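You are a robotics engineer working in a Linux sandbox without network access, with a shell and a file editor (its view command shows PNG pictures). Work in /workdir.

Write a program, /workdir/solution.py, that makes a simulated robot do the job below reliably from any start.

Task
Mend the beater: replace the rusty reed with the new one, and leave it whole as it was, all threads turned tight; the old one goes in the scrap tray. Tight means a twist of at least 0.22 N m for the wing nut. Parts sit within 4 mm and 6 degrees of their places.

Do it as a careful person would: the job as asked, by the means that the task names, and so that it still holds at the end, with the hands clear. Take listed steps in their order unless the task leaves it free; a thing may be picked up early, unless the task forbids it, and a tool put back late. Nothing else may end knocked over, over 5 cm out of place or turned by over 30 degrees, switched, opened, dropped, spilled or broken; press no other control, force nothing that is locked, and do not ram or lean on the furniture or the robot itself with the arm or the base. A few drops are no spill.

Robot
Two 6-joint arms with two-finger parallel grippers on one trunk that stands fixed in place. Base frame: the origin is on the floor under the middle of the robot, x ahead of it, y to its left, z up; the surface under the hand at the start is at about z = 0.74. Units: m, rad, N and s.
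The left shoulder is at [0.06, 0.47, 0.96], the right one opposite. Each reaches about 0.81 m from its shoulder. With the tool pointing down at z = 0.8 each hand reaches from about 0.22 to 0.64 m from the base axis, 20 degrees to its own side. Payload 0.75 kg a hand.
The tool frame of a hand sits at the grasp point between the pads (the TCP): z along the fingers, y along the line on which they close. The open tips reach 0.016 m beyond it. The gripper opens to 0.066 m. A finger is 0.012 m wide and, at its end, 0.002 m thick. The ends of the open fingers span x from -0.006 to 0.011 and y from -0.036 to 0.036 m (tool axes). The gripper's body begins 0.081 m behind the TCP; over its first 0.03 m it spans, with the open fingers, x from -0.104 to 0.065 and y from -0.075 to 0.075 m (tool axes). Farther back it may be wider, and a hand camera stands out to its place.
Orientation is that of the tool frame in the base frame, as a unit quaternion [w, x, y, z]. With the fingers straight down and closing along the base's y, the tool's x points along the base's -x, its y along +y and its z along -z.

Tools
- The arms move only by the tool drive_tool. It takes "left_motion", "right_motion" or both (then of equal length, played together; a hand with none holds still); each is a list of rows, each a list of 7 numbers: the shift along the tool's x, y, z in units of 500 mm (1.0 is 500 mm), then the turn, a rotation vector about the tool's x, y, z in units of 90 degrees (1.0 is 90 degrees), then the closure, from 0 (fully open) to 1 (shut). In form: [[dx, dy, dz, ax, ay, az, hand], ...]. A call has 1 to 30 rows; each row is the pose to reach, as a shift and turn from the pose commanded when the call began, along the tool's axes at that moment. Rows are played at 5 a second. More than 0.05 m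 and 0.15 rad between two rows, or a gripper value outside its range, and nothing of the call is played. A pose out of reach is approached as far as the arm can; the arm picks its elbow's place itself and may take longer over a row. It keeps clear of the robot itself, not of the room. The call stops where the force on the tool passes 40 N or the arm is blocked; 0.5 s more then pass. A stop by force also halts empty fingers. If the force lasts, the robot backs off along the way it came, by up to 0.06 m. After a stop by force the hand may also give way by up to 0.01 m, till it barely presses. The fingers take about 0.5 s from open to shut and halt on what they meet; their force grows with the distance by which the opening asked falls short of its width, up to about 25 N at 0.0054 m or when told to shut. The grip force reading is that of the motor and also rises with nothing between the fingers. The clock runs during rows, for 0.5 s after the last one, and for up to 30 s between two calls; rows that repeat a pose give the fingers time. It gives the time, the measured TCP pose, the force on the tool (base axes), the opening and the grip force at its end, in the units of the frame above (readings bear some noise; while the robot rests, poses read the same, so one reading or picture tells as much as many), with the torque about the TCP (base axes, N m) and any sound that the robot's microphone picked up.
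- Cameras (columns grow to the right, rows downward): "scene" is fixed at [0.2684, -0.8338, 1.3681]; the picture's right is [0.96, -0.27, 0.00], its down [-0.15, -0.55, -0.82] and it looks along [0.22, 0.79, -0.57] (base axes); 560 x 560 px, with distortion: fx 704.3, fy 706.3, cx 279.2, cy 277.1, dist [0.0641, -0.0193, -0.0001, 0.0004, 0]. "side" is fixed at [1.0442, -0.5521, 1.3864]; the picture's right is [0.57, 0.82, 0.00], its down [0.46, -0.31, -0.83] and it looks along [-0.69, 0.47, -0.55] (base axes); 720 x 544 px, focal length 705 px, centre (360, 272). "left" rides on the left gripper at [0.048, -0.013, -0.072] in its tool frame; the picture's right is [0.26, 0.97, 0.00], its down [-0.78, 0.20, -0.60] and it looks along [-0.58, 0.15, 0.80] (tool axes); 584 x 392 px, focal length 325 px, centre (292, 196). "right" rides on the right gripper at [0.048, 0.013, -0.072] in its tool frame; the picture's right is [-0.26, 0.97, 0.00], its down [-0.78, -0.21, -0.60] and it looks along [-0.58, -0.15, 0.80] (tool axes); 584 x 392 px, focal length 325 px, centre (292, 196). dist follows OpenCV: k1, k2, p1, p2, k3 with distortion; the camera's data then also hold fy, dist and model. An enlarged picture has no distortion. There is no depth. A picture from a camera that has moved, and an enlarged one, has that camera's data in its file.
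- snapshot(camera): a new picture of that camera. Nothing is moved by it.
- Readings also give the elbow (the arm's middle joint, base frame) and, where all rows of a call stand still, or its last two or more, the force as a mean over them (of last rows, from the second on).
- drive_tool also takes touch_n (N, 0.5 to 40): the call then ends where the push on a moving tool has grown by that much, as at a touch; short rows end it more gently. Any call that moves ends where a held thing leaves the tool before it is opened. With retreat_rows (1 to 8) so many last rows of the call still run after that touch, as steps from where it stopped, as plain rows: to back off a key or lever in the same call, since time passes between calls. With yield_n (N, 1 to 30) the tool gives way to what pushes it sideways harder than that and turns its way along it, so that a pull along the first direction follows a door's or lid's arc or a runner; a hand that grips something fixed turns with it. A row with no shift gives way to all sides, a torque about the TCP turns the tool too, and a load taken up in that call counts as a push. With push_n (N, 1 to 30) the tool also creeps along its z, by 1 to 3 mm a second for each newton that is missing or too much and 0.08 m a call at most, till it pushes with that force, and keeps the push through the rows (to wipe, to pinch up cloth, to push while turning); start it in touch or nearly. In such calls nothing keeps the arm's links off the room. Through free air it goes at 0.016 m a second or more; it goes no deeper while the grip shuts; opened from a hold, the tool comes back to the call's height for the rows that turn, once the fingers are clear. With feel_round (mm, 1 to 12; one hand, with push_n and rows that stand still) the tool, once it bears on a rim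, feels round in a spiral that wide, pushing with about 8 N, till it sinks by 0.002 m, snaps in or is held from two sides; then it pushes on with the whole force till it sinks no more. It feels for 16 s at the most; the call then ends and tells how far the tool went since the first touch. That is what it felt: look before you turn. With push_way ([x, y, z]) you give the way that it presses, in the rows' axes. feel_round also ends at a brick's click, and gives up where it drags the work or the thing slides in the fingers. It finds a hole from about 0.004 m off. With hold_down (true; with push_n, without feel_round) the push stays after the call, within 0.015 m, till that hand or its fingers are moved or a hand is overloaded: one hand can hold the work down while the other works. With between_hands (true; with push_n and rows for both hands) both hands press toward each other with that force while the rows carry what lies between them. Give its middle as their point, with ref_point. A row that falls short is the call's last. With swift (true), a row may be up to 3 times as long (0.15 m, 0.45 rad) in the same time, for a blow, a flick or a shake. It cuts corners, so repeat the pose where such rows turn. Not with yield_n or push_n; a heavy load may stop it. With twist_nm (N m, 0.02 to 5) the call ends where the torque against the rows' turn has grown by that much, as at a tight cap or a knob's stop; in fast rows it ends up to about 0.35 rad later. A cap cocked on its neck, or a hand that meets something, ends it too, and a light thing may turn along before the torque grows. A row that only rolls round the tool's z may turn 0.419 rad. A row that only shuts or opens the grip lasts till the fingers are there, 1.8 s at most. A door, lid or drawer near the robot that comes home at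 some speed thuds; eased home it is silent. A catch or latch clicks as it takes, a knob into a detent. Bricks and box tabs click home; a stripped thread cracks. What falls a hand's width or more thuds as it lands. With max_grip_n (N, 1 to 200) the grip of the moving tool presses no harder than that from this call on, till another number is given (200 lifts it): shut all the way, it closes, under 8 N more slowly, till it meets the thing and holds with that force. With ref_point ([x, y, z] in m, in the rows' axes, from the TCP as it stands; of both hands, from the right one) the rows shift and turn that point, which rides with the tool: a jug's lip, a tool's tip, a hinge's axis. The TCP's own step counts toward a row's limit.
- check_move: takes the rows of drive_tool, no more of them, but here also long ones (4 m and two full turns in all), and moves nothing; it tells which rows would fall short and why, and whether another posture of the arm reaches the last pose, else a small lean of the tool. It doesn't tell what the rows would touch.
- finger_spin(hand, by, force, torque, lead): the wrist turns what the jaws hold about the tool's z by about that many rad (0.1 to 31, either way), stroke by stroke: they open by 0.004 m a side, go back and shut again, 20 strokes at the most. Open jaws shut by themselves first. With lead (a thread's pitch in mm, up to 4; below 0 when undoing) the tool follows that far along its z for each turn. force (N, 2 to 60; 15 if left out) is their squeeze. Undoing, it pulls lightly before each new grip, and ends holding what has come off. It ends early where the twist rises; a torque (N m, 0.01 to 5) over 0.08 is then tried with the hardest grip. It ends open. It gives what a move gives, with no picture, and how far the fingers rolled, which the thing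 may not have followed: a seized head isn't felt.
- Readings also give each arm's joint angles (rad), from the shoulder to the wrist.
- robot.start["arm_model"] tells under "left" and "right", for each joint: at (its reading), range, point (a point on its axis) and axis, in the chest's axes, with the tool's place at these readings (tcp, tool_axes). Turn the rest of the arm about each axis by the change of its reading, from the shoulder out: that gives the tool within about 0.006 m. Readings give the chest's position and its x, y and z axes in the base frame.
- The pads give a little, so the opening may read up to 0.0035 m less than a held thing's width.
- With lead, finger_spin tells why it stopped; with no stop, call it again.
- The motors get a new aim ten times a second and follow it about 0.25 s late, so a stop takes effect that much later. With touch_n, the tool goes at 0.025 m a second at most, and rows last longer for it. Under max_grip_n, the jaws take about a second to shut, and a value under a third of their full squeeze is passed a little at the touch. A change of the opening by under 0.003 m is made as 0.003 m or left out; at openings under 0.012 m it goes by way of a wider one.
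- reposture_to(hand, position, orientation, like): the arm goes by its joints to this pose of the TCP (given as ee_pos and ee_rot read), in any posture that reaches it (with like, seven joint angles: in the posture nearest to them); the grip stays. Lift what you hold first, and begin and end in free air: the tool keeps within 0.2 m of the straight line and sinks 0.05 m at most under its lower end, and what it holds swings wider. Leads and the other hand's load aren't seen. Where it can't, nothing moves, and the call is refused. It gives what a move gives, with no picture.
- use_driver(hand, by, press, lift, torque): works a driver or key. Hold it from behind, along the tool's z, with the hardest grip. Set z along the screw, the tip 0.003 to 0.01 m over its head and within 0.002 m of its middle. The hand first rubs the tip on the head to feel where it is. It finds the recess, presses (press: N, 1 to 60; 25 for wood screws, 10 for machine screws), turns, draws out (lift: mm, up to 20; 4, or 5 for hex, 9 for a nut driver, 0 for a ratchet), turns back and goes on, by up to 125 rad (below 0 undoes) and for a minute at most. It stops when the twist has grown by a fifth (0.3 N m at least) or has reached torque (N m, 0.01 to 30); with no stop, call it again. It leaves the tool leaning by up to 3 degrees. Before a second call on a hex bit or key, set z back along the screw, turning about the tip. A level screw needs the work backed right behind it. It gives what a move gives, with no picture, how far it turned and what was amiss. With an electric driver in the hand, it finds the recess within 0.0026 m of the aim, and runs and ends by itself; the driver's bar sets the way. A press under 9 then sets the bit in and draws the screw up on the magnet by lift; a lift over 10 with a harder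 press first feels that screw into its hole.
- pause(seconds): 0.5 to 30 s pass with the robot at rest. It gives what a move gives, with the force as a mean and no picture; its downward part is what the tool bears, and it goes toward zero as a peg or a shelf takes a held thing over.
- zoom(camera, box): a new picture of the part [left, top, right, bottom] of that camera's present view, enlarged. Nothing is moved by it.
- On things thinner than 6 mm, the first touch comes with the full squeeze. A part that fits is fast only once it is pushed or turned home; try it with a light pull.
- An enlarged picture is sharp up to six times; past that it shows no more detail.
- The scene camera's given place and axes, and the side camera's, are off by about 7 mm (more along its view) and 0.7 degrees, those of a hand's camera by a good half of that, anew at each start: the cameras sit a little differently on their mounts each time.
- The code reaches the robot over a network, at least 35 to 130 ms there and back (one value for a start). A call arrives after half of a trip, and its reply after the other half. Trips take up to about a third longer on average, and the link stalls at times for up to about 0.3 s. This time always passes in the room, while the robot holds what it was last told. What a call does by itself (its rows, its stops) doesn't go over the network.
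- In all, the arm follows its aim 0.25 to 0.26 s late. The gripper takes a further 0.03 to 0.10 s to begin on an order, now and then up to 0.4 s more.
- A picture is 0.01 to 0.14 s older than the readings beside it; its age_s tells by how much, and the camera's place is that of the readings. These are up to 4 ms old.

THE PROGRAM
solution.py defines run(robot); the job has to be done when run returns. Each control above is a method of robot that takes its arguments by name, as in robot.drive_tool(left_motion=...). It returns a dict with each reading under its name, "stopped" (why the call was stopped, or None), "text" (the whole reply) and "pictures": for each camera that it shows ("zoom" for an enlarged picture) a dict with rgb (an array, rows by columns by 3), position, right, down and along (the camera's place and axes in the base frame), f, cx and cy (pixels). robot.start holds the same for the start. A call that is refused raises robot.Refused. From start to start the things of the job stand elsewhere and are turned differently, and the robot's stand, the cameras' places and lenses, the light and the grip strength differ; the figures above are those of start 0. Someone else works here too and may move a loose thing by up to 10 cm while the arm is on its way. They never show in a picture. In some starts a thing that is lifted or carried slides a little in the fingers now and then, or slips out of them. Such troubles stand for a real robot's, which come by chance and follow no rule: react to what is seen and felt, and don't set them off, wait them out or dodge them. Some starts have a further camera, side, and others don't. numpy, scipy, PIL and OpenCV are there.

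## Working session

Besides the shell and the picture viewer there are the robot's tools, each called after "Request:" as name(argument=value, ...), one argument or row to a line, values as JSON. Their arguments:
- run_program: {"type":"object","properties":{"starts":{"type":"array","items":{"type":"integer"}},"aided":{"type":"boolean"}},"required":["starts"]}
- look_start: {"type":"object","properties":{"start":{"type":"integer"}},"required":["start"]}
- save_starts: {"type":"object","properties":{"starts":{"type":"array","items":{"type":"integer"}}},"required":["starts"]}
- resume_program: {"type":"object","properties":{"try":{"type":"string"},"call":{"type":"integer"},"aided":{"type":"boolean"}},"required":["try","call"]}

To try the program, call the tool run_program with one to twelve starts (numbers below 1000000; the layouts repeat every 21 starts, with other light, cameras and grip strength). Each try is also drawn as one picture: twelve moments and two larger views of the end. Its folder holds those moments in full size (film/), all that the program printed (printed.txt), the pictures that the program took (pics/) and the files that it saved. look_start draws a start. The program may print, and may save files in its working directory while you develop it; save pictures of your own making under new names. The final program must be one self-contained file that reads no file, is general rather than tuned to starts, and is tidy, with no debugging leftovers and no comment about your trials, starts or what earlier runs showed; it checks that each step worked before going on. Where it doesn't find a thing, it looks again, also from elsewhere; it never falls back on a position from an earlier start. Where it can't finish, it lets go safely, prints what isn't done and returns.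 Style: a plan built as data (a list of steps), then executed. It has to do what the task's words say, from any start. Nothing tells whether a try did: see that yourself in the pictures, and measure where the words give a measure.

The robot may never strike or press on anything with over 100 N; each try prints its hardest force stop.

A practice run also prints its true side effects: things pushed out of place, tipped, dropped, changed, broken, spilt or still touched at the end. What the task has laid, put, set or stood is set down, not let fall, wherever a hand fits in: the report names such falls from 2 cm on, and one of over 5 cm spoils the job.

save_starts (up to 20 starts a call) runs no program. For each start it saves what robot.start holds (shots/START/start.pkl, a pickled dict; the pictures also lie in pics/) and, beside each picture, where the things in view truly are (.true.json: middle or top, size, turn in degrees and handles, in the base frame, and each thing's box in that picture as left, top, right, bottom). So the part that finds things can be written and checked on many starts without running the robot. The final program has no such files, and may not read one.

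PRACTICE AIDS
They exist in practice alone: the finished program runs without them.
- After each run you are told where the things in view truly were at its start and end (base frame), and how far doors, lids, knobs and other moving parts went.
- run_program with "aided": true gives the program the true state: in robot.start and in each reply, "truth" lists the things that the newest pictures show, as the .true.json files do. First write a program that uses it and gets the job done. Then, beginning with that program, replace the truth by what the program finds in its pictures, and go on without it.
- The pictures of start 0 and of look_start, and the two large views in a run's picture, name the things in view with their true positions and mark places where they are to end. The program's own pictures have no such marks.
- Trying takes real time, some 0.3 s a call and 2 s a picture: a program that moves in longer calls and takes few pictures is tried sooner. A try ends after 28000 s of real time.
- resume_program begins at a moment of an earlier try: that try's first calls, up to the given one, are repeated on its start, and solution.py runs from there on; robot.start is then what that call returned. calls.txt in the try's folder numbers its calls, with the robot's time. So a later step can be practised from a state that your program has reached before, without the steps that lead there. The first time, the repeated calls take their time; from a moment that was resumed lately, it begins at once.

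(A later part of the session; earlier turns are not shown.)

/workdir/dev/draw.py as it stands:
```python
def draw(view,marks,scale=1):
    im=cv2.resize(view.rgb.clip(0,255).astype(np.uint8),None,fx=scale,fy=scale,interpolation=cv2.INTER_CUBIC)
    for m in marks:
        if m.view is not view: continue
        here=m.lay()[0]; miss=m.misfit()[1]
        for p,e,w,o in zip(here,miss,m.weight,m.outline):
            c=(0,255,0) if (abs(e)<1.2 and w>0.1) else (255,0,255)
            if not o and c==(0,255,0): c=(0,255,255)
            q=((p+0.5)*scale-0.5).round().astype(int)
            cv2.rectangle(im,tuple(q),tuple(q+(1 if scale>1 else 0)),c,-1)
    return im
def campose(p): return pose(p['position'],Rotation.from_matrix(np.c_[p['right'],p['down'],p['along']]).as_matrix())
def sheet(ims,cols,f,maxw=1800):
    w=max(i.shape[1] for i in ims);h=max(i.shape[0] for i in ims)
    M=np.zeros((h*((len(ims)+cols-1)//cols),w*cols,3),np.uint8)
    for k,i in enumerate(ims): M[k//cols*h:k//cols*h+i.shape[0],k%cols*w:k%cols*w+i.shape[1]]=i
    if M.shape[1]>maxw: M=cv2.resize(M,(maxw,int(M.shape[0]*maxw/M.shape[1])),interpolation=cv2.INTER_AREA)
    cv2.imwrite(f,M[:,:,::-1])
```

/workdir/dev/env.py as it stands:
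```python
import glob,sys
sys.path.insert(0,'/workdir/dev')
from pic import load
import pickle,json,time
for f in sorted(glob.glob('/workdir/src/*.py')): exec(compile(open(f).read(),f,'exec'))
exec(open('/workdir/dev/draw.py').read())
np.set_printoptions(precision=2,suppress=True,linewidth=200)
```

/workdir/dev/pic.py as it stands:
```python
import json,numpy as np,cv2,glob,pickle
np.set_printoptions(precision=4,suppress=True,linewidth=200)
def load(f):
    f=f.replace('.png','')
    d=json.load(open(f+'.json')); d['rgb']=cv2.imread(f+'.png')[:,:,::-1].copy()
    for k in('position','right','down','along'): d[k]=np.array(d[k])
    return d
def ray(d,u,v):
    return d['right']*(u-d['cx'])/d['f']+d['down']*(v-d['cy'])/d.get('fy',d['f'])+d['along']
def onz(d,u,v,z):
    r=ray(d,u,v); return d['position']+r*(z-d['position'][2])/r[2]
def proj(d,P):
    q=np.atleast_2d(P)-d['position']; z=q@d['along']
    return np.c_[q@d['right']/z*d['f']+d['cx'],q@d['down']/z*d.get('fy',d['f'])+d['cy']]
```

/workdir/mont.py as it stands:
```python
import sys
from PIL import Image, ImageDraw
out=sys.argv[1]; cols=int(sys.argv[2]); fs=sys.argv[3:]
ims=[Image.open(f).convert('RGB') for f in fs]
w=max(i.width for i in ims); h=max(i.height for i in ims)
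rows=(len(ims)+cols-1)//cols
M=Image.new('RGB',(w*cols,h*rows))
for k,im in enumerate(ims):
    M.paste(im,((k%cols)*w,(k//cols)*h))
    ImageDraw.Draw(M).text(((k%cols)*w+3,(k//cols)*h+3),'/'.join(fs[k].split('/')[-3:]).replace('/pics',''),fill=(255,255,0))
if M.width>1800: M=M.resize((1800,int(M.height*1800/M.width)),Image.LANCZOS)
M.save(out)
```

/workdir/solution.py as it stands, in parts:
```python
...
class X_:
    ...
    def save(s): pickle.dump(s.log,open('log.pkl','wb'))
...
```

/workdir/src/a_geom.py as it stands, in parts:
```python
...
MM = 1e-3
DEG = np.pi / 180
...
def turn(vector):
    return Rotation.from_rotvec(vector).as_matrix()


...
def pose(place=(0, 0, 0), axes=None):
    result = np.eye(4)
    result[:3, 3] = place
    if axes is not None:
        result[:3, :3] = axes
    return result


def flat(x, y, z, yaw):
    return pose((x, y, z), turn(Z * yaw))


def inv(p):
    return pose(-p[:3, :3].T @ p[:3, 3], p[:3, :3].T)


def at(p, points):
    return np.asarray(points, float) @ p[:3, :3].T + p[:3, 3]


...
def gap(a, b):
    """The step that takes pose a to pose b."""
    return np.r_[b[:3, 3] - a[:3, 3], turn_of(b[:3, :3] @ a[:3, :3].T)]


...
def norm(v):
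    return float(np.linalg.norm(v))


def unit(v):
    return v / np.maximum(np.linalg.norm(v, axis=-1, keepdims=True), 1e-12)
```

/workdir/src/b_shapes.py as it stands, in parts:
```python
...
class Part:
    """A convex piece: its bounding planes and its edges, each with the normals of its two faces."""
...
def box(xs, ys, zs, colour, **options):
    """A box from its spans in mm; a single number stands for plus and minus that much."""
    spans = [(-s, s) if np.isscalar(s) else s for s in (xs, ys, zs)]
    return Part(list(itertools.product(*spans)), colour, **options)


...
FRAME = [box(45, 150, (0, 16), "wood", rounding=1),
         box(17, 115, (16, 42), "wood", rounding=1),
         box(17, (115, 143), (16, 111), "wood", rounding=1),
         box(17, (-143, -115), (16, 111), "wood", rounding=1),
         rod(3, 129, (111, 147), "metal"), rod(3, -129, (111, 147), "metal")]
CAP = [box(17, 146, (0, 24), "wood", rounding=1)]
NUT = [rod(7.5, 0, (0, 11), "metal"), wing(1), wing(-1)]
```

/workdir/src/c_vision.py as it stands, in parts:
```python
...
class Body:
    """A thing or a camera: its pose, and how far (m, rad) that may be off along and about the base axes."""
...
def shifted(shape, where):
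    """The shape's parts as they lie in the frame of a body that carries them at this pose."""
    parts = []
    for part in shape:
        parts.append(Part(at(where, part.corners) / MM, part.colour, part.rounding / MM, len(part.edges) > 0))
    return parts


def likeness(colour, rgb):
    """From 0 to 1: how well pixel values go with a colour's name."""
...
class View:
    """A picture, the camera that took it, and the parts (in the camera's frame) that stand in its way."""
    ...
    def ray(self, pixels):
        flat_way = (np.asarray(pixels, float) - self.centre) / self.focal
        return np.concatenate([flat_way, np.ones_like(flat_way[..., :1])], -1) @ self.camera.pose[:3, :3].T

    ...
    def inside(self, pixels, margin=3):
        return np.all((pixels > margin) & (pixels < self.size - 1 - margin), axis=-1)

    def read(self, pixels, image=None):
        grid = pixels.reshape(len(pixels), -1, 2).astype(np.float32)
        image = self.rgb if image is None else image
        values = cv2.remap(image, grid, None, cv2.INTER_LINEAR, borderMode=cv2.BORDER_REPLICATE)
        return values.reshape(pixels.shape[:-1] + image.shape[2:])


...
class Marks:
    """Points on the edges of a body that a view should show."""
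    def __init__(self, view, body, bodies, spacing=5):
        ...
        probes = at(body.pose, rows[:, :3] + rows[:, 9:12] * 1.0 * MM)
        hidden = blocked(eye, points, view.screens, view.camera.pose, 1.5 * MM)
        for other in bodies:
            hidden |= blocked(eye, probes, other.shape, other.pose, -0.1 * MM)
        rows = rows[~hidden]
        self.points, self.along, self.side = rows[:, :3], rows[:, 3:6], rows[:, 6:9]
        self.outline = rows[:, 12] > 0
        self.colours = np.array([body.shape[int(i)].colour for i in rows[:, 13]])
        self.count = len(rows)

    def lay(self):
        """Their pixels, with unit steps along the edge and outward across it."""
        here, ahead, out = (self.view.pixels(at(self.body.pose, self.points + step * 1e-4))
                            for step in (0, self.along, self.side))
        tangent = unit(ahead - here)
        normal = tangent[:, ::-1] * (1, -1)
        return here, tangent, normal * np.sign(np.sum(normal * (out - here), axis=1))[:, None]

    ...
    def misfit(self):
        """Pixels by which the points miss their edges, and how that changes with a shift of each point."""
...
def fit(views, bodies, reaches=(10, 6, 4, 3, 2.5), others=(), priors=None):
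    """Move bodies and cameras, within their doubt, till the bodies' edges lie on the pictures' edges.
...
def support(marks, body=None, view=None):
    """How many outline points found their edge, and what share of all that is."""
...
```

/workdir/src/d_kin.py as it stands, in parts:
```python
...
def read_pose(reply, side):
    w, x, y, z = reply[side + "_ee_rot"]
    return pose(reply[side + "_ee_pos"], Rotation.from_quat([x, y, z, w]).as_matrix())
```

```bash
cd /workdir; P=runs/005_start18/pics; python3 mont.py /tmp/a.png 3 $P/{702,704,706,708,710,712}_left.png; python3 -c "
from PIL import Image
im=Image.open('/tmp/a.png').point(lambda v:int(255*(v/255)**0.6)); im.save('/tmp/a.png')"; ls -la --time-style=full-iso runs/005_start*/printed.txt runs/005_start*/solution.py runs/005_start*/pics/000_left.png runs/005_start*/pics/*_left.png | awk '{print $7,$9}' | sed -n '1,4p;$p'
```

```text
00:00:00.000000000 runs/005_start18/pics/000_left.png
00:00:00.000000000 runs/005_start18/pics/000_left.png
00:00:00.000000000 runs/005_start18/pics/368_left.png
00:00:00.000000000 runs/005_start18/pics/373_left.png
18:36:38.981881030 runs/005_start6/solution.py
```

View /tmp/a.png

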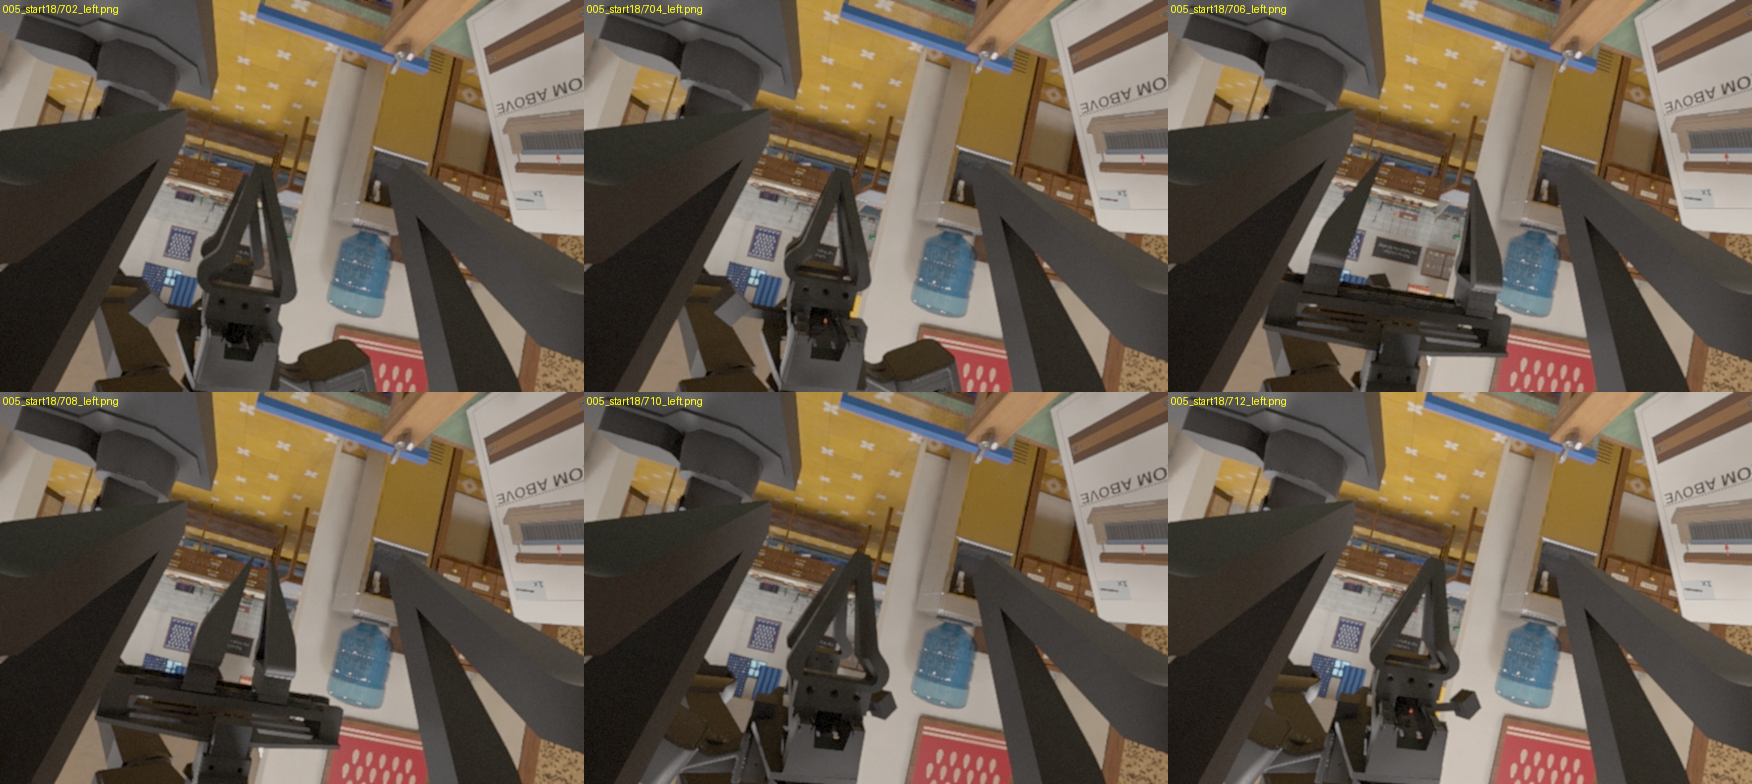

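```bash
cd /workdir; cat >> src/c_vision.py <<'E'


def sweep(view, body, bodies, steps, pivot, blur, keep=1):
    """Try the body at many places, each a step (shift, turn about the pivot); gives the best poses."""
    marks = Marks(view, body, bodies, spacing=2 * blur + 3)
    chosen = marks.outline & np.isin(marks.colours, ("wood", "blue", "dark"))
    if chosen.sum() < 8:
        return [body.pose]
    normal = marks.lay()[2][chosen]
    colours, points = marks.colours[chosen], at(body.pose, marks.points[chosen])
    axes = turn(steps[:, 3:])
    pixels = view.pixels(np.einsum("sij,pj->spi", axes, points - pivot) + pivot + steps[:, None, :3])
    score = np.zeros(len(steps))
    for colour in set(colours):
        image = cv2.GaussianBlur(likeness(colour, view.rgb), (0, 0), blur * 0.6)
        mine = colours == colour
        for part in np.array_split(np.arange(len(steps)), 1 + len(steps) // 20000):
            here, step = pixels[part][:, mine], normal[mine] * blur
            inner, outer = view.read(here - step, image), view.read(here + step, image)
            score[part] += np.sum(inner * (1.3 - outer) * view.inside(here, 0), axis=1)
    best = []
    for _ in range(keep):
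        i = np.argmax(score)
        best.append(pose(pivot + steps[i, :3], axes[i]) @ pose(-pivot) @ body.pose)
        score[np.abs(pixels - pixels[i]).mean(axis=(1, 2)) < 1.5 * blur] = -1
    return best


def lattice(*spans):
    """All sums of steps, from pairs of (a step of six numbers, how many of them to either side)."""
    counts = np.array(list(itertools.product(*(range(-n, n + 1) for _, n in spans))))
    return counts @ np.array([step for step, _ in spans])
E
cat > /tmp/t.py <<'E'
exec(open('/workdir/dev/env.py').read())
L=pickle.load(open('/workdir/runs/004_start18/log.pkl','rb'))
for i,(n,k,r,p,c) in enumerate(L[:10]):
    if n=='drive_tool': T=read_pose(r,'right')
    if n=='snapshot': C=inv(T)@campose(p['right'])
print(C*1e3)
d=load('/workdir/runs/004_start18/pics/003_right'); v=View(d,Body((),C))
def ony(u,y):
    w=v.ray(np.array(u,float)); e=C[:3,3]; return (e+w*(y-e[1])/w[1])*1e3
print(ony((173,159),-.035),ony((177,161),-.033),ony((186,181),-.033),ony((144,391),-.033),ony((157,211),-.033),ony((47,391),-.033),ony((0,335),-.033))
print(ony((393,103),.033),ony((393,131),.033),ony((526,391),.033),ony((418,152),.033))
E
python3 /tmp/t.py
```

```text
[[-256.61 -775.87 -576.34   49.3 ]
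 [ 966.52 -206.1  -152.88   12.49]
 [  -0.17 -596.27  802.78  -72.19]
 [   0.      0.      0.   1000.  ]]
[ 10.3  -35.    13.51] [ 10.34 -33.    11.39] [  3.69 -33.    10.32] [ -9.62 -33.   -43.93] [  8.28 -33.    -9.56] [ 10.77 -33.   -52.05] [ 21.41 -33.   -49.72]
[ 6.2  33.   23.98] [-5.06 33.   27.43] [-10.65  33.   -50.5 ] [ 2.45 33.    0.03]
```

```bash
cd /workdir; cat >> src/b_shapes.py <<'E'


def fingers(width):
    """The two fingers in the tool's frame, at this opening (m)."""
    half = width / MM / 2
    blade = [(x, y, 16) for x in (-1, 7) for y in (0, 2)] + [(x, y, -38) for x in (-11, 31) for y in (0, 15)]
    knuckle = list(itertools.product((-14, 36), (-1, 20), (-38, -70)))
    return [Part([(x, s * (half + y), z) for x, y, z in corners], "dark", drawn=corners is blade)
            for s in (-1, 1) for corners in (blade, knuckle)]
E
cat > dev/calib1.py <<'E'
exec(open('/workdir/dev/env.py').read())
run=sys.argv[1]; Bp=flat(*map(float,sys.argv[2:4]),.74,0)
L=pickle.load(open(f'/workdir/runs/{run}/log.pkl','rb'))
fs=sorted(f for f in glob.glob(f'/workdir/runs/{run}/pics/*.png') if '000_' not in f)
WHOLE=FRAME+shifted(CAP,pose((0,0,.111)))+shifted(NUT,pose((0,.129,.135)))+shifted(NUT,pose((0,-.129,.135)))+[box(3,114,(30,120),'any',drawn=False)]
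out=[];ims=[];k=0
for n,kw,r,p,c in L:
    if 'left_ee_pos' in r: last=r
    if n!='snapshot': continue
    h=kw['camera']; d=load(fs[k]); k+=1
    if k>len(fs)-6: break
    C0=campose(d); T=read_pose(last,h); M=inv(T)@C0
    cam=Body((),C0.copy(),[.02]*3+[.1]*3); B=Body(WHOLE,Bp.copy())
    v=View(d,cam,shifted(fingers(last[h+'_width']),inv(M)))
    t=time.time()
    R=C0[:3,:3]; z=np.zeros(3)
    c=sweep(v,B,[B],lattice((np.r_[z,R[:,0]*.015],8),(np.r_[z,R[:,1]*.015],8),(np.r_[z,R[:,2]*.03],3),(np.r_[R[:,2]*.008,z],2)),C0[:3,3],5,keep=3)
    res=[]
    for P in c:
        cam.pose=Bp@inv(P)@C0
        m=fit([v],[B],(10,7,5,4,3,2.5)); res.append((support(m),cam.pose.copy(),m,cam.spread))
    s,P,m,sp=max(res,key=lambda a:a[0][0]); cam.pose=P
    e=gap(T,P@inv(M))
    print(k,h,s[0],round(s[1],2),'err mm',e[:3]*1e3,'deg',e[3:]/DEG,'sp',sp[:3]*1e3,round(time.time()-t,1))
    out.append(dict(h=h,T=T,C0=C0,C=P,r=last,s=s,sp=sp,f=fs[k-1])); ims.append(draw(v,m))
pickle.dump(out,open(f'/tmp/cal_{run}.pkl','wb'))
sheet(ims[::7][:9],3,f'/tmp/cal_{run}.png')
E
python3 dev/calib1.py 005_start18 .41 -.005 > /tmp/o1 & python3 dev/calib1.py 005_start6 .41 .045 > /tmp/o2; wait; cat /tmp/o1 | tr -s ' '
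```

```text
1 right 498 0.91 err mm [-2.15 3.33 -0.76] deg [ 0.64 0.39 -5.05] sp [0.3 0.28 0.45] 0.9
2 right 195 0.98 err mm [-1.05 3.54 -1.82] deg [ 0.93 0.71 -4.59] sp [0.6 2.14 0.91] 0.5
3 right 396 0.89 err mm [-1.11 -6.83 -0.46] deg [ 1.75 1.76 -5.03] sp [0.62 0.59 1.51] 0.6
4 right 267 0.94 err mm [-2.65 5.55 0.27] deg [ 0.35 1.23 -4.51] sp [0.72 3.93 1.72] 0.6
5 right 197 0.95 err mm [ 1.62 4.58 -2.19] deg [ 0.74 0.91 -4.79] sp [0.85 1.15 1.06] 0.4
6 right 325 0.9 err mm [-2.06 -0.84 -2.68] deg [ 1.3 0.15 -4.68] sp [0.46 0.67 0.79] 0.6
7 right 306 0.86 err mm [-2.03 -0.87 -2.57] deg [ 1.3 0.13 -4.69] sp [0.47 0.65 0.8 ] 0.5
8 right 308 0.87 err mm [-2.4 -1.25 -3.11] deg [ 1.34 0.01 -4.73] sp [0.45 0.59 0.69] 0.6
9 right 171 0.86 err mm [ 4.35 4.59 11.13] deg [-1.68 1.21 -3.7 ] sp [1.07 4.59 1.21] 0.5
10 right 242 0.96 err mm [-0.77 2.97 -2.42] deg [ 1.08 0.7 -4.79] sp [0.45 1.1 0.55] 0.5
11 right 457 0.86 err mm [-1.56 -1.39 -1.16] deg [ 2.13 0.86 -4.98] sp [0.37 0.56 0.99] 0.6
12 right 187 0.95 err mm [1.56 5.34 6.31] deg [-0.68 0.9 -4.27] sp [0.76 1.31 0.99] 0.4
13 right 212 0.96 err mm [-1.29 3.92 -1.48] deg [ 0.86 0.65 -4.58] sp [0.67 2.19 0.97] 0.5
14 right 389 0.81 err mm [ -2.05 -34.51 -4.57] deg [ 2.23 0.51 -4.67] sp [0.38 1.05 1. ] 0.5
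15 right 361 0.87 err mm [-1.66 -0.71 -7.44] deg [ 2.71 0.69 -4.56] sp [0.29 2.81 1.06] 0.5
16 right 396 0.97 err mm [-2.27 0.04 -0.33] deg [ 0.83 0.19 -4.62] sp [0.35 2.49 1. ] 0.5
17 right 190 0.94 err mm [ 2.86 2.05 -2.86] deg [ 1.4 0.96 -4.66] sp [0.66 4.17 0.96] 0.5
18 right 400 0.98 err mm [-3.3 2.97 0.81] deg [ 0.59 0.14 -4.63] sp [0.34 0.7 1.12] 0.6
19 right 315 0.86 err mm [-4.01 -8.75 -3.17] deg [-0.88 -0.52 -4.19] sp [0.4 1.79 1.23] 0.5
20 right 417 0.9 err mm [-0.46 3.28 0.18] deg [ 1.35 1.77 -5.16] sp [0.39 0.33 0.68] 0.7
21 right 201 0.95 err mm [ 2.4 1.96 -2.75] deg [ 1.43 0.98 -4.75] sp [0.58 2.38 0.65] 0.5
22 right 221 0.98 err mm [-1.12 -1.98 -5.64] deg [ 2.35 0.14 -4.14] sp [0.46 3.25 0.67] 0.6
23 right 223 0.99 err mm [-1.12 -0.52 -5.22] deg [ 2.27 0.2 -4.15] sp [0.51 2.59 0.78] 0.6
24 right 230 0.99 err mm [-1.01 -0.78 -5.55] deg [ 2.3 0.2 -4.17] sp [0.47 2.39 0.7 ] 0.6
25 right 312 0.97 err mm [-1.89 4.44 -1.06] deg [ 0.23 0.66 -4.54] sp [0.3 2.72 1.08] 0.6
26 right 310 0.85 err mm [-2.11 -1.31 -2.94] deg [ 1.36 -0.03 -4.68] sp [0.54 0.61 0.7 ] 0.6
27 right 231 0.98 err mm [ 0.41 2.88 -2.73] deg [ 1.18 0.93 -4.59] sp [0.59 1.46 0.67] 0.5
28 right 186 0.93 err mm [ 2.27 1.58 -2.03] deg [ 1.39 0.25 -4.99] sp [0.45 0.68 0.63] 0.4
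29 right 257 0.9 err mm [ 3.76 -1.97 -4.6 ] deg [ 1.97 1.35 -4.53] sp [0.44 1.47 0.81] 0.5
30 right 402 0.93 err mm [-3.09 -7.3 -0.75] deg [ 1.83 0.13 -4.67] sp [0.27 0.61 0.95] 0.6
31 right 379 0.91 err mm [-3.15 -8.32 -1.09] deg [ 1.97 0.18 -4.64] sp [0.3 0.6 1.04] 0.6
32 right 399 0.93 err mm [-3.09 -4.71 -0.65] deg [ 1.54 0.13 -4.69] sp [0.28 0.57 0.95] 0.5
33 left 201 0.86 err mm [ 0.92 -0.62 -0.07] deg [-0.46 1.25 2.47] sp [1.22 1.62 0.66] 0.5
34 left 317 0.68 err mm [-3.44 16.33 -4.85] deg [-0.98 -0.16 2.47] sp [0.55 0.99 1.44] 0.6
35 left 285 0.89 err mm [-1.5 1.4 -2.73] deg [ 0.11 -0.4 2.44] sp [0.69 0.92 0.88] 0.6
36 left 201 0.92 err mm [-1.28 0.56 -1.01] deg [-0.34 0.08 2.3 ] sp [0.81 1.75 0.95] 0.5
37 left 202 0.87 err mm [-1.64 -1.07 -0.72] deg [0.01 0.09 2.42] sp [0.66 1.03 0.76] 0.5
38 left 191 0.89 err mm [-1.07 -0.45 -1.55] deg [-0.05 0.39 2.36] sp [0.78 0.91 0.86] 0.5
39 left 177 0.89 err mm [-1.4 -0.68 -0.79] deg [-0.03 0.35 2.36] sp [0.91 0.99 1.06] 0.5
40 left 174 0.84 err mm [-1.2 -0.56 -0.74] deg [-0.13 0.43 2.31] sp [0.84 0.84 0.94] 0.5
41 left 185 0.89 err mm [-1.87 -2.03 -0.56] deg [0.59 0.07 2.49] sp [0.96 1.71 1.31] 0.5
42 left 151 0.88 err mm [-1.37 -0.92 -0.82] deg [-0. -0.02 2.42] sp [1.38 1.9 1.87] 0.5
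43 left 259 0.78 err mm [-0.55 0.29 -1.98] deg [ 0.34 -0.32 2.34] sp [0.54 0.67 0.52] 0.6
44 left 347 0.81 err mm [-1.96 20.1 0.44] deg [ 1.36 -0.01 2.41] sp [0.37 4.17 1.47] 0.6
45 left 417 0.98 err mm [-2.25 -4.25 -0.81] deg [0.72 0.12 2.39] sp [0.27 2.78 0.99] 0.6
46 left 171 0.87 err mm [-1.54 -1.86 -1.27] deg [0.48 0.04 2.51] sp [1.24 2.45 1.66] 0.5
47 left 171 0.88 err mm [-1.47 -2.35 -1.5 ] deg [0.63 0.05 2.56] sp [1.27 2.67 1.73] 0.5
48 left 191 0.91 err mm [-1.46 -0.43 -1.08] deg [-0.08 0.06 2.37] sp [1.1 1.91 1.3 ] 0.5
49 left 206 0.88 err mm [-1.83 -0.83 -1.22] deg [0.39 0.1 2.49] sp [0.47 1.09 0.6 ] 0.6
50 left 511 0.94 err mm [-1.46 0.93 -1.11] deg [0.36 0.21 2.33] sp [0.28 0.33 0.59] 0.8
51 left 222 0.74 err mm [-0.57 0.74 -1.3 ] deg [ 0.34 -0.07 2.42] sp [1.07 0.77 1.22] 0.6
52 left 288 0.89 err mm [-0.3 0.89 -1.95] deg [ 0.5 -0.23 2.29] sp [0.44 1.01 0.51] 0.6
53 left 319 0.96 err mm [-1.5 -2.96 0.04] deg [ 1.04 -0.02 2.32] sp [0.34 3.68 1.24] 0.5
54 left 194 0.94 err mm [-2.01 0.55 -1.55] deg [0.26 0.23 2.31] sp [0.67 1.31 0.65] 0.5
55 left 206 0.92 err mm [-1.16 0.22 -2.47] deg [0.52 0.39 2.44] sp [0.67 1.52 0.67] 0.5
56 left 220 0.95 err mm [-1.41 1.52 -2.47] deg [0.14 0.42 2.29] sp [0.55 1.09 0.51] 0.5
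57 left 222 0.88 err mm [-0.38 -0.45 -1.86] deg [ 0.06 -0.14 2.54] sp [0.53 1.92 0.79] 0.6
58 left 317 0.91 err mm [-1.89 1.23 -1.73] deg [-0.1 0.07 2.29] sp [0.76 1.3 1.43] 0.6
59 left 479 0.77 err mm [-1.7 13.67 0.45] deg [ 1.21 -0.08 2.35] sp [0.29 0.74 0.91] 0.6
60 left 290 0.83 err mm [-2.69 1.41 -0.37] deg [-0.38 -0.04 2.15] sp [0.47 0.43 0.51] 0.6
61 left 195 0.87 err mm [-1.41 -1.06 -1.53] deg [0.59 0.24 2.51] sp [0.71 0.92 0.79] 0.5
62 left 196 0.87 err mm [-1.87 1.46 -0.67] deg [-0.76 0.2 2.27] sp [0.82 1.1 1.21] 0.5
63 left 173 0.78 err mm [-1.56 3.31 -2.21] deg [-1.48 0.28 2.04] sp [0.91 1.53 1.31] 0.5
64 left 195 0.87 err mm [-1.85 1.44 -1.17] deg [-0.65 0.24 2.29] sp [0.81 1.1 1.16] 0.5
```

View /tmp/cal_005_start18.png

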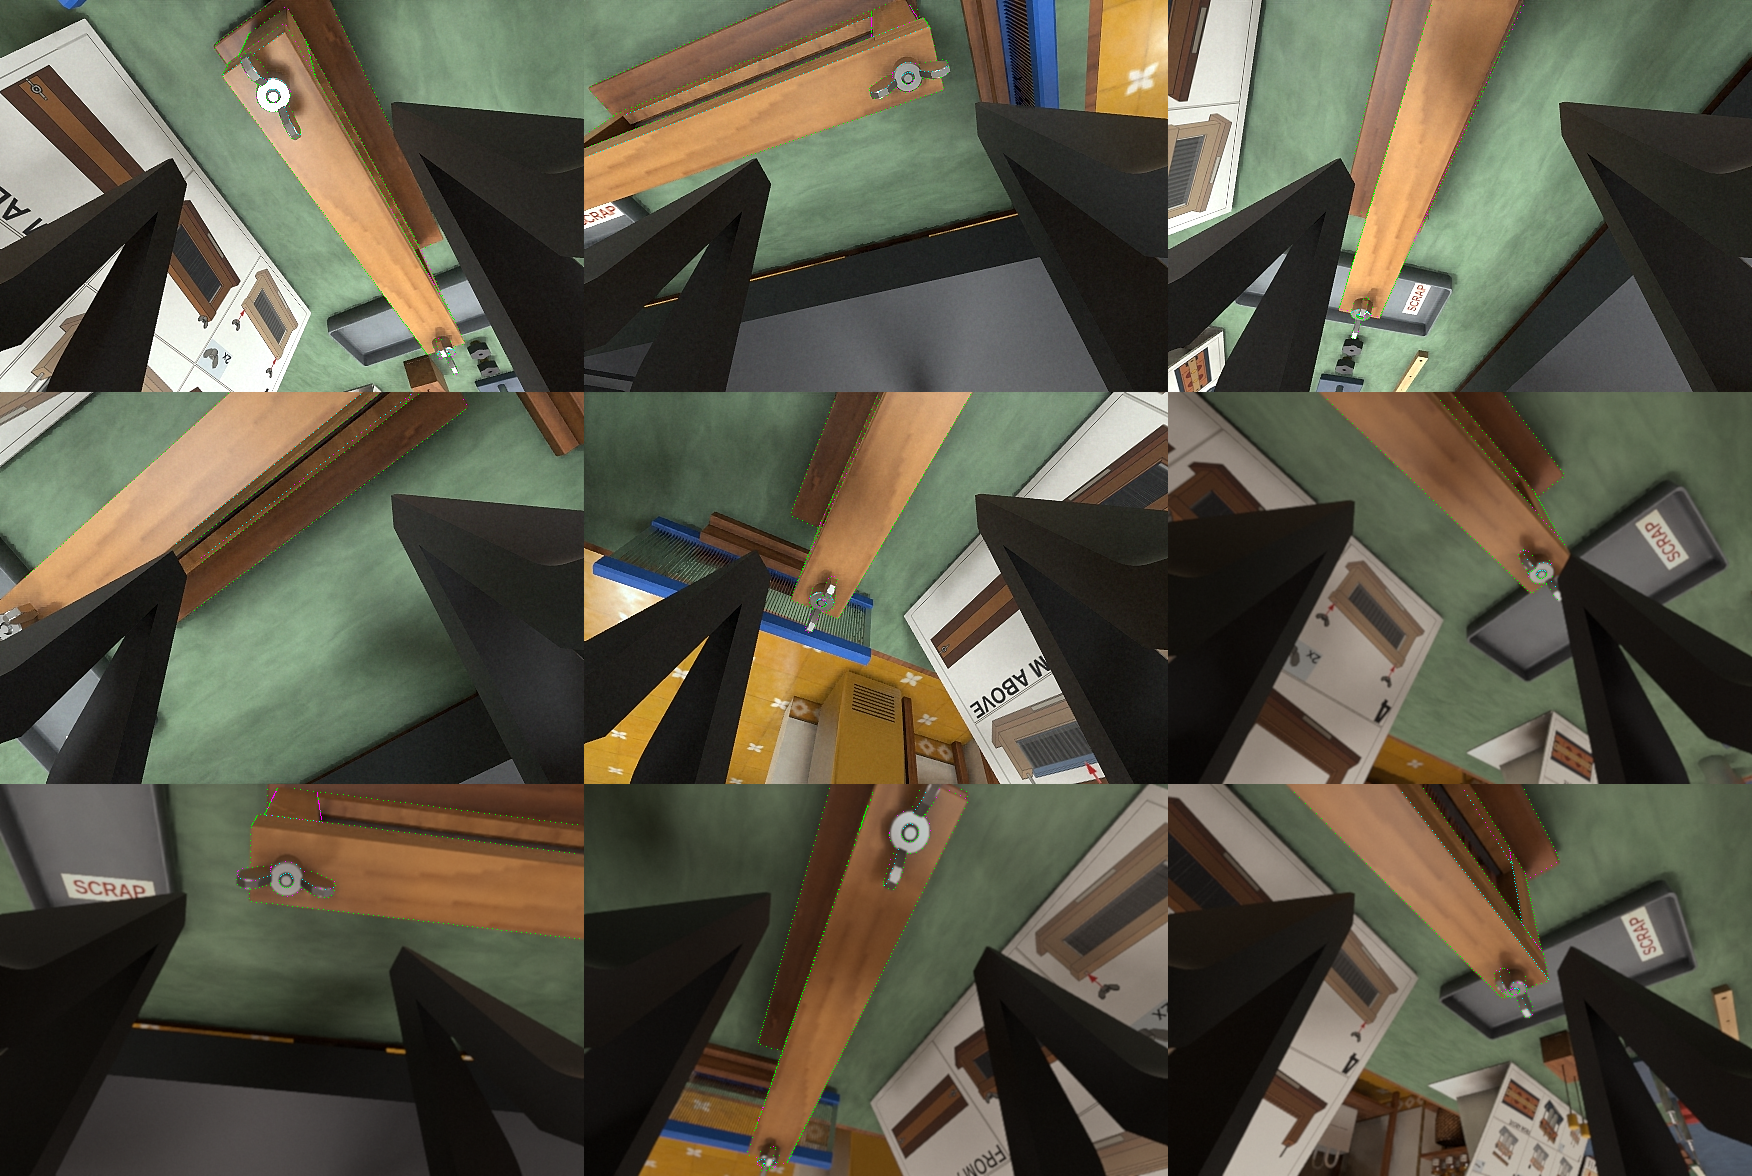

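```bash
cd /workdir; cat > dev/shapefit.py <<'E'
# bundle adjustment of shape parameters; views: list of (View, [(name, Body)]) ; make(params)->dict name->shape
def edge_ids(part):
    out={}
    for k,e in enumerate(part.edges):
        i=np.argmin(np.linalg.norm(part.corners-e[0],axis=1)); j=np.argmin(np.linalg.norm(part.corners-e[1],axis=1)); out[k]=(i,j)
    return out
def point_rates(m,name,shapes0,shapesP):
    # how each mark's point moves with each parameter
    out=np.zeros((m.count,len(shapesP),3)); sh=shapes0[name]
    for pi,part in enumerate(sh):
        idx=np.flatnonzero(m.part==pi)
        if not len(idx): continue
        ids=edge_ids(part); a=part.edges[:,0]; b=part.edges[:,1]; u=unit(b-a)
        d=m.points[idx][:,None]-a; t=np.sum(d*u,2); dist=np.linalg.norm(d-t[...,None]*u,axis=2)+np.abs(np.abs(m.along[idx]@u.T)-1)
        e=dist.argmin(1); s=t[np.arange(len(idx)),e]/np.linalg.norm(b-a,axis=1)[e]
        I=np.array([ids[k] for k in e]); n1=part.edges[e,2]; n2=part.edges[e,3]
        for k,S in enumerate(shapesP):
            dc=S[name][pi].corners-part.corners
            out[idx,k]=dc[I[:,0]]*(1-s[:,None])+dc[I[:,1]]*s[:,None]+(S[name][pi].rounding-part.rounding)*(np.where(m.outline[idx,None],m.side[idx],unit(n1+n2))-n1-n2)
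    return out/0.01
def shapefit(groups,make,params,sig,rounds=5,reach=3):
    names=list(params); p0=dict(params)
    for it in range(rounds):
        S0=make(params); SP=[make({**params,n:params[n]+0.01}) for n in names]
        H=np.diag([1/sig.get(n,2.)**2 for n in names]); g=np.array([(p0[n]-params[n])/sig.get(n,2.)**2 for n in names]); allm=[]
        for views,bodies,pri in groups:
            for n,b in bodies: b.shape=S0[n]
            bs=[b for n,b in bodies]; nm={b:n for n,b in bodies}
            marks=fit(views,bs,(reach+2,reach,reach),priors=pri); allm.append(marks)
            free=[b for b in dict.fromkeys([*bs,*(v.camera for v in views)]) if b.doubt.any()]
            N=6*len(free); A=np.zeros((N+len(names),)*2); r=np.zeros(len(A))
            st=np.concatenate([1/np.maximum(b.doubt,1e-7)**2 for b in free]); A[:N,:N]=np.diag(st); r[:N]=st*np.concatenate([gap(b.pose,pri[b]) for b in free])
            for m in marks:
                pts,miss,rate=m.misfit(); J=np.zeros((m.count,len(A)))
                for mv,sg in((m.body,1),(m.view.camera,-1)):
                    if mv in free: k=6*free.index(mv); J[:,k:k+6]=sg*np.c_[rate,np.cross(pts-mv.pose[:3,3],rate)]
                J[:,N:]=np.einsum('pkj,pj->pk',point_rates(m,nm[m.body],S0,SP),rate@m.body.pose[:3,:3])
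                w=0.5*m.weight/(1+(miss/(0.4*reach))**2)**2
                A+=J.T@(J*w[:,None]); r-=J.T@(miss*w)
            K=np.linalg.solve(A[:N,:N],A[:N,N:]); H+=A[N:,N:]-A[N:,:N]@K; g+=r[N:]-K.T@r[:N]
        d=np.linalg.solve(H,g)
        for n,x in zip(names,d): params[n]+=x
        print(it,np.round(np.mean([support(m)[1] for m in allm]),3),{n:round(float(params[n]),2) for n in names})
    print('sd',dict(zip(names,np.sqrt(np.diag(np.linalg.inv(H))).round(2).tolist())))
    return allm
E
sed -i 's/        self.count = len(rows)/        self.part, self.count = rows[:, 13].astype(int), len(rows)/' src/c_vision.py
cat > /tmp/t.py <<'E'
exec(open('/workdir/dev/env.py').read()); exec(open('/workdir/dev/shapefit.py').read())
def make(p):
    post=lambda s:Part([(sx*x,s*y,z) for sx in(-1,1) for x,y in((p['px']-p['pc'],p['p0']),(p['px'],p['p0']+p['pc']),(p['px'],p['p1']-p['pc']),(p['px']-p['pc'],p['p1'])) for z in(p['bz'],111)],'wood')
    o=[(6,p['w0']),(p['w1'],p['w0']),(p['w2'],p['w3']),(p['w2'],p['w4']),(p['w5'],p['w6']),(p['w7'],p['w6']),(6,p['w8'])]
    nut=[rod(p['nr'],0,(0,p['nh']),'metal')]+[Part([(x,s*y,z) for y,z in o for x in(-p['wt'],p['wt'])],'metal',rounding=0.4) for s in(1,-1)]
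    F=[box(p['bx'],p['by'],(0,p['bz']),'wood',rounding=p['br']),box(p['rx'],p['p0'],(p['bz'],p['rz']),'wood',rounding=p['cr']),post(1),post(-1),
       box(p['cx'],p['cy'],(111,p['cz']),'wood',rounding=p['cr']),box(2,114,(30,120),'any',drawn=False),box(6,114,(30,44),'any',drawn=False)]
    return {'B':F+shifted(nut,pose((0,.129,.135)))+shifted(nut,pose((0,-.129,.135)))}
p=dict(px=17,pc=2,p0=116,p1=143,bx=45,by=150,bz=16,br=1,rx=17,rz=42,cx=17,cy=146,cz=135,cr=1,nr=7.5,nh=11,wt=1.8,w0=3,w1=12,w2=20,w3=10,w4=17,w5=17,w6=21,w7=12.5,w8=12)
G=[]
for run,y in(('005_start18',-.005),('005_start6',.045)):
  for o in pickle.load(open(f'/tmp/cal_{run}.pkl','rb'))[::2]:
    if np.abs(gap(o['C0'],o['C'])[:3]).max()>0.015: continue
    cam=Body((),o['C'].copy(),[.005]*3+[.03]*3); v=View(load(o['f']),cam,shifted(fingers(.066),inv(o['C0'])@o['T']))
    G.append(([v],[('B',Body((),flat(.41,y,.74,0)))],{cam:o['C'].copy()}))
P='/workdir/runs/003_start0/pics/'
for ns in ((4,3,5),(7,6,8)):
    B=Body(make(p)['B'],flat(.51,-.155,.74,0))
    ps=[load(P+'%03d_zoom'%n) for n in ns]
    cam=Body((),campose(ps[0]),[.01]*3+[.02]*3); vs=[View(q,cam) for q in ps]
    fit(vs[:1],[B],(40,30,20,10,5)); G.append((vs,[('B',B)],{cam:campose(ps[0])}))
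M=shapefit(G,make,p,dict(cz=0.3,bx=.3,by=.3,cy=.3,br=.7,cr=.7,pc=1,w1=1,w8=1),rounds=5)
sheet([draw(G[-1][0][i],M[-1]) for i in(0,1)],2,'/tmp/a.png')
E
time python3 /tmp/t.py
```

```text
0 0.905 {'px': 16.96, 'pc': 1.27, 'p0': 115.97, 'p1': 142.66, 'bx': 45.07, 'by': 150.27, 'bz': 16.35, 'br': 1.56, 'rx': 17.05, 'rz': 42.53, 'cx': 17.06, 'cy': 146.05, 'cz': 135.15, 'cr': 0.72, 'nr': 7.42, 'nh': 10.92, 'wt': 1.84, 'w0': 3.01, 'w1': 11.73, 'w2': 20.05, 'w3': 10.74, 'w4': 17.64, 'w5': 17.08, 'w6': 21.01, 'w7': 12.41, 'w8': 11.95}
1 0.918 {'px': 16.94, 'pc': 0.87, 'p0': 116.02, 'p1': 142.42, 'bx': 45.12, 'by': 150.41, 'bz': 16.62, 'br': 1.99, 'rx': 17.1, 'rz': 42.87, 'cx': 17.08, 'cy': 146.09, 'cz': 135.2, 'cr': 0.63, 'nr': 7.35, 'nh': 10.93, 'wt': 1.86, 'w0': 2.99, 'w1': 11.67, 'w2': 20.06, 'w3': 11.18, 'w4': 17.99, 'w5': 17.13, 'w6': 20.95, 'w7': 12.28, 'w8': 11.88}
2 0.918 {'px': 16.95, 'pc': 0.67, 'p0': 115.92, 'p1': 142.31, 'bx': 45.12, 'by': 150.46, 'bz': 16.72, 'br': 2.08, 'rx': 17.23, 'rz': 43.17, 'cx': 17.1, 'cy': 146.11, 'cz': 135.22, 'cr': 0.59, 'nr': 7.29, 'nh': 10.97, 'wt': 1.88, 'w0': 2.98, 'w1': 11.68, 'w2': 20.07, 'w3': 11.44, 'w4': 18.08, 'w5': 17.2, 'w6': 20.89, 'w7': 12.18, 'w8': 11.79}
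3 0.918 {'px': 16.96, 'pc': 0.6, 'p0': 115.87, 'p1': 142.25, 'bx': 45.13, 'by': 150.47, 'bz': 16.77, 'br': 2.14, 'rx': 17.38, 'rz': 43.42, 'cx': 17.11, 'cy': 146.13, 'cz': 135.25, 'cr': 0.63, 'nr': 7.23, 'nh': 11.05, 'wt': 1.89, 'w0': 2.99, 'w1': 11.69, 'w2': 20.07, 'w3': 11.53, 'w4': 18.14, 'w5': 17.29, 'w6': 20.85, 'w7': 12.1, 'w8': 11.72}
4 0.918 {'px': 16.98, 'pc': 0.58, 'p0': 115.86, 'p1': 142.22, 'bx': 45.14, 'by': 150.49, 'bz': 16.78, 'br': 2.18, 'rx': 17.36, 'rz': 43.38, 'cx': 17.11, 'cy': 146.13, 'cz': 135.25, 'cr': 0.61, 'nr': 7.18, 'nh': 11.13, 'wt': 1.9, 'w0': 2.99, 'w1': 11.69, 'w2': 20.06, 'w3': 11.55, 'w4': 18.18, 'w5': 17.36, 'w6': 20.78, 'w7': 12.02, 'w8': 11.64}
sd {'px': 0.05, 'pc': 0.18, 'p0': 0.1, 'p1': 0.11, 'bx': 0.06, 'by': 0.1, 'bz': 0.17, 'br': 0.29, 'rx': 0.08, 'rz': 0.18, 'cx': 0.03, 'cy': 0.05, 'cz': 0.09, 'cr': 0.12, 'nr': 0.03, 'nh': 0.1, 'wt': 0.02, 'w0': 0.15, 'w1': 0.17, 'w2': 0.05, 'w3': 0.14, 'w4': 0.23, 'w5': 0.18, 'w6': 0.11, 'w7': 0.11, 'w8': 0.16}
real	0m21.052s
user	0m21.962s
sys	0m0.289s
```

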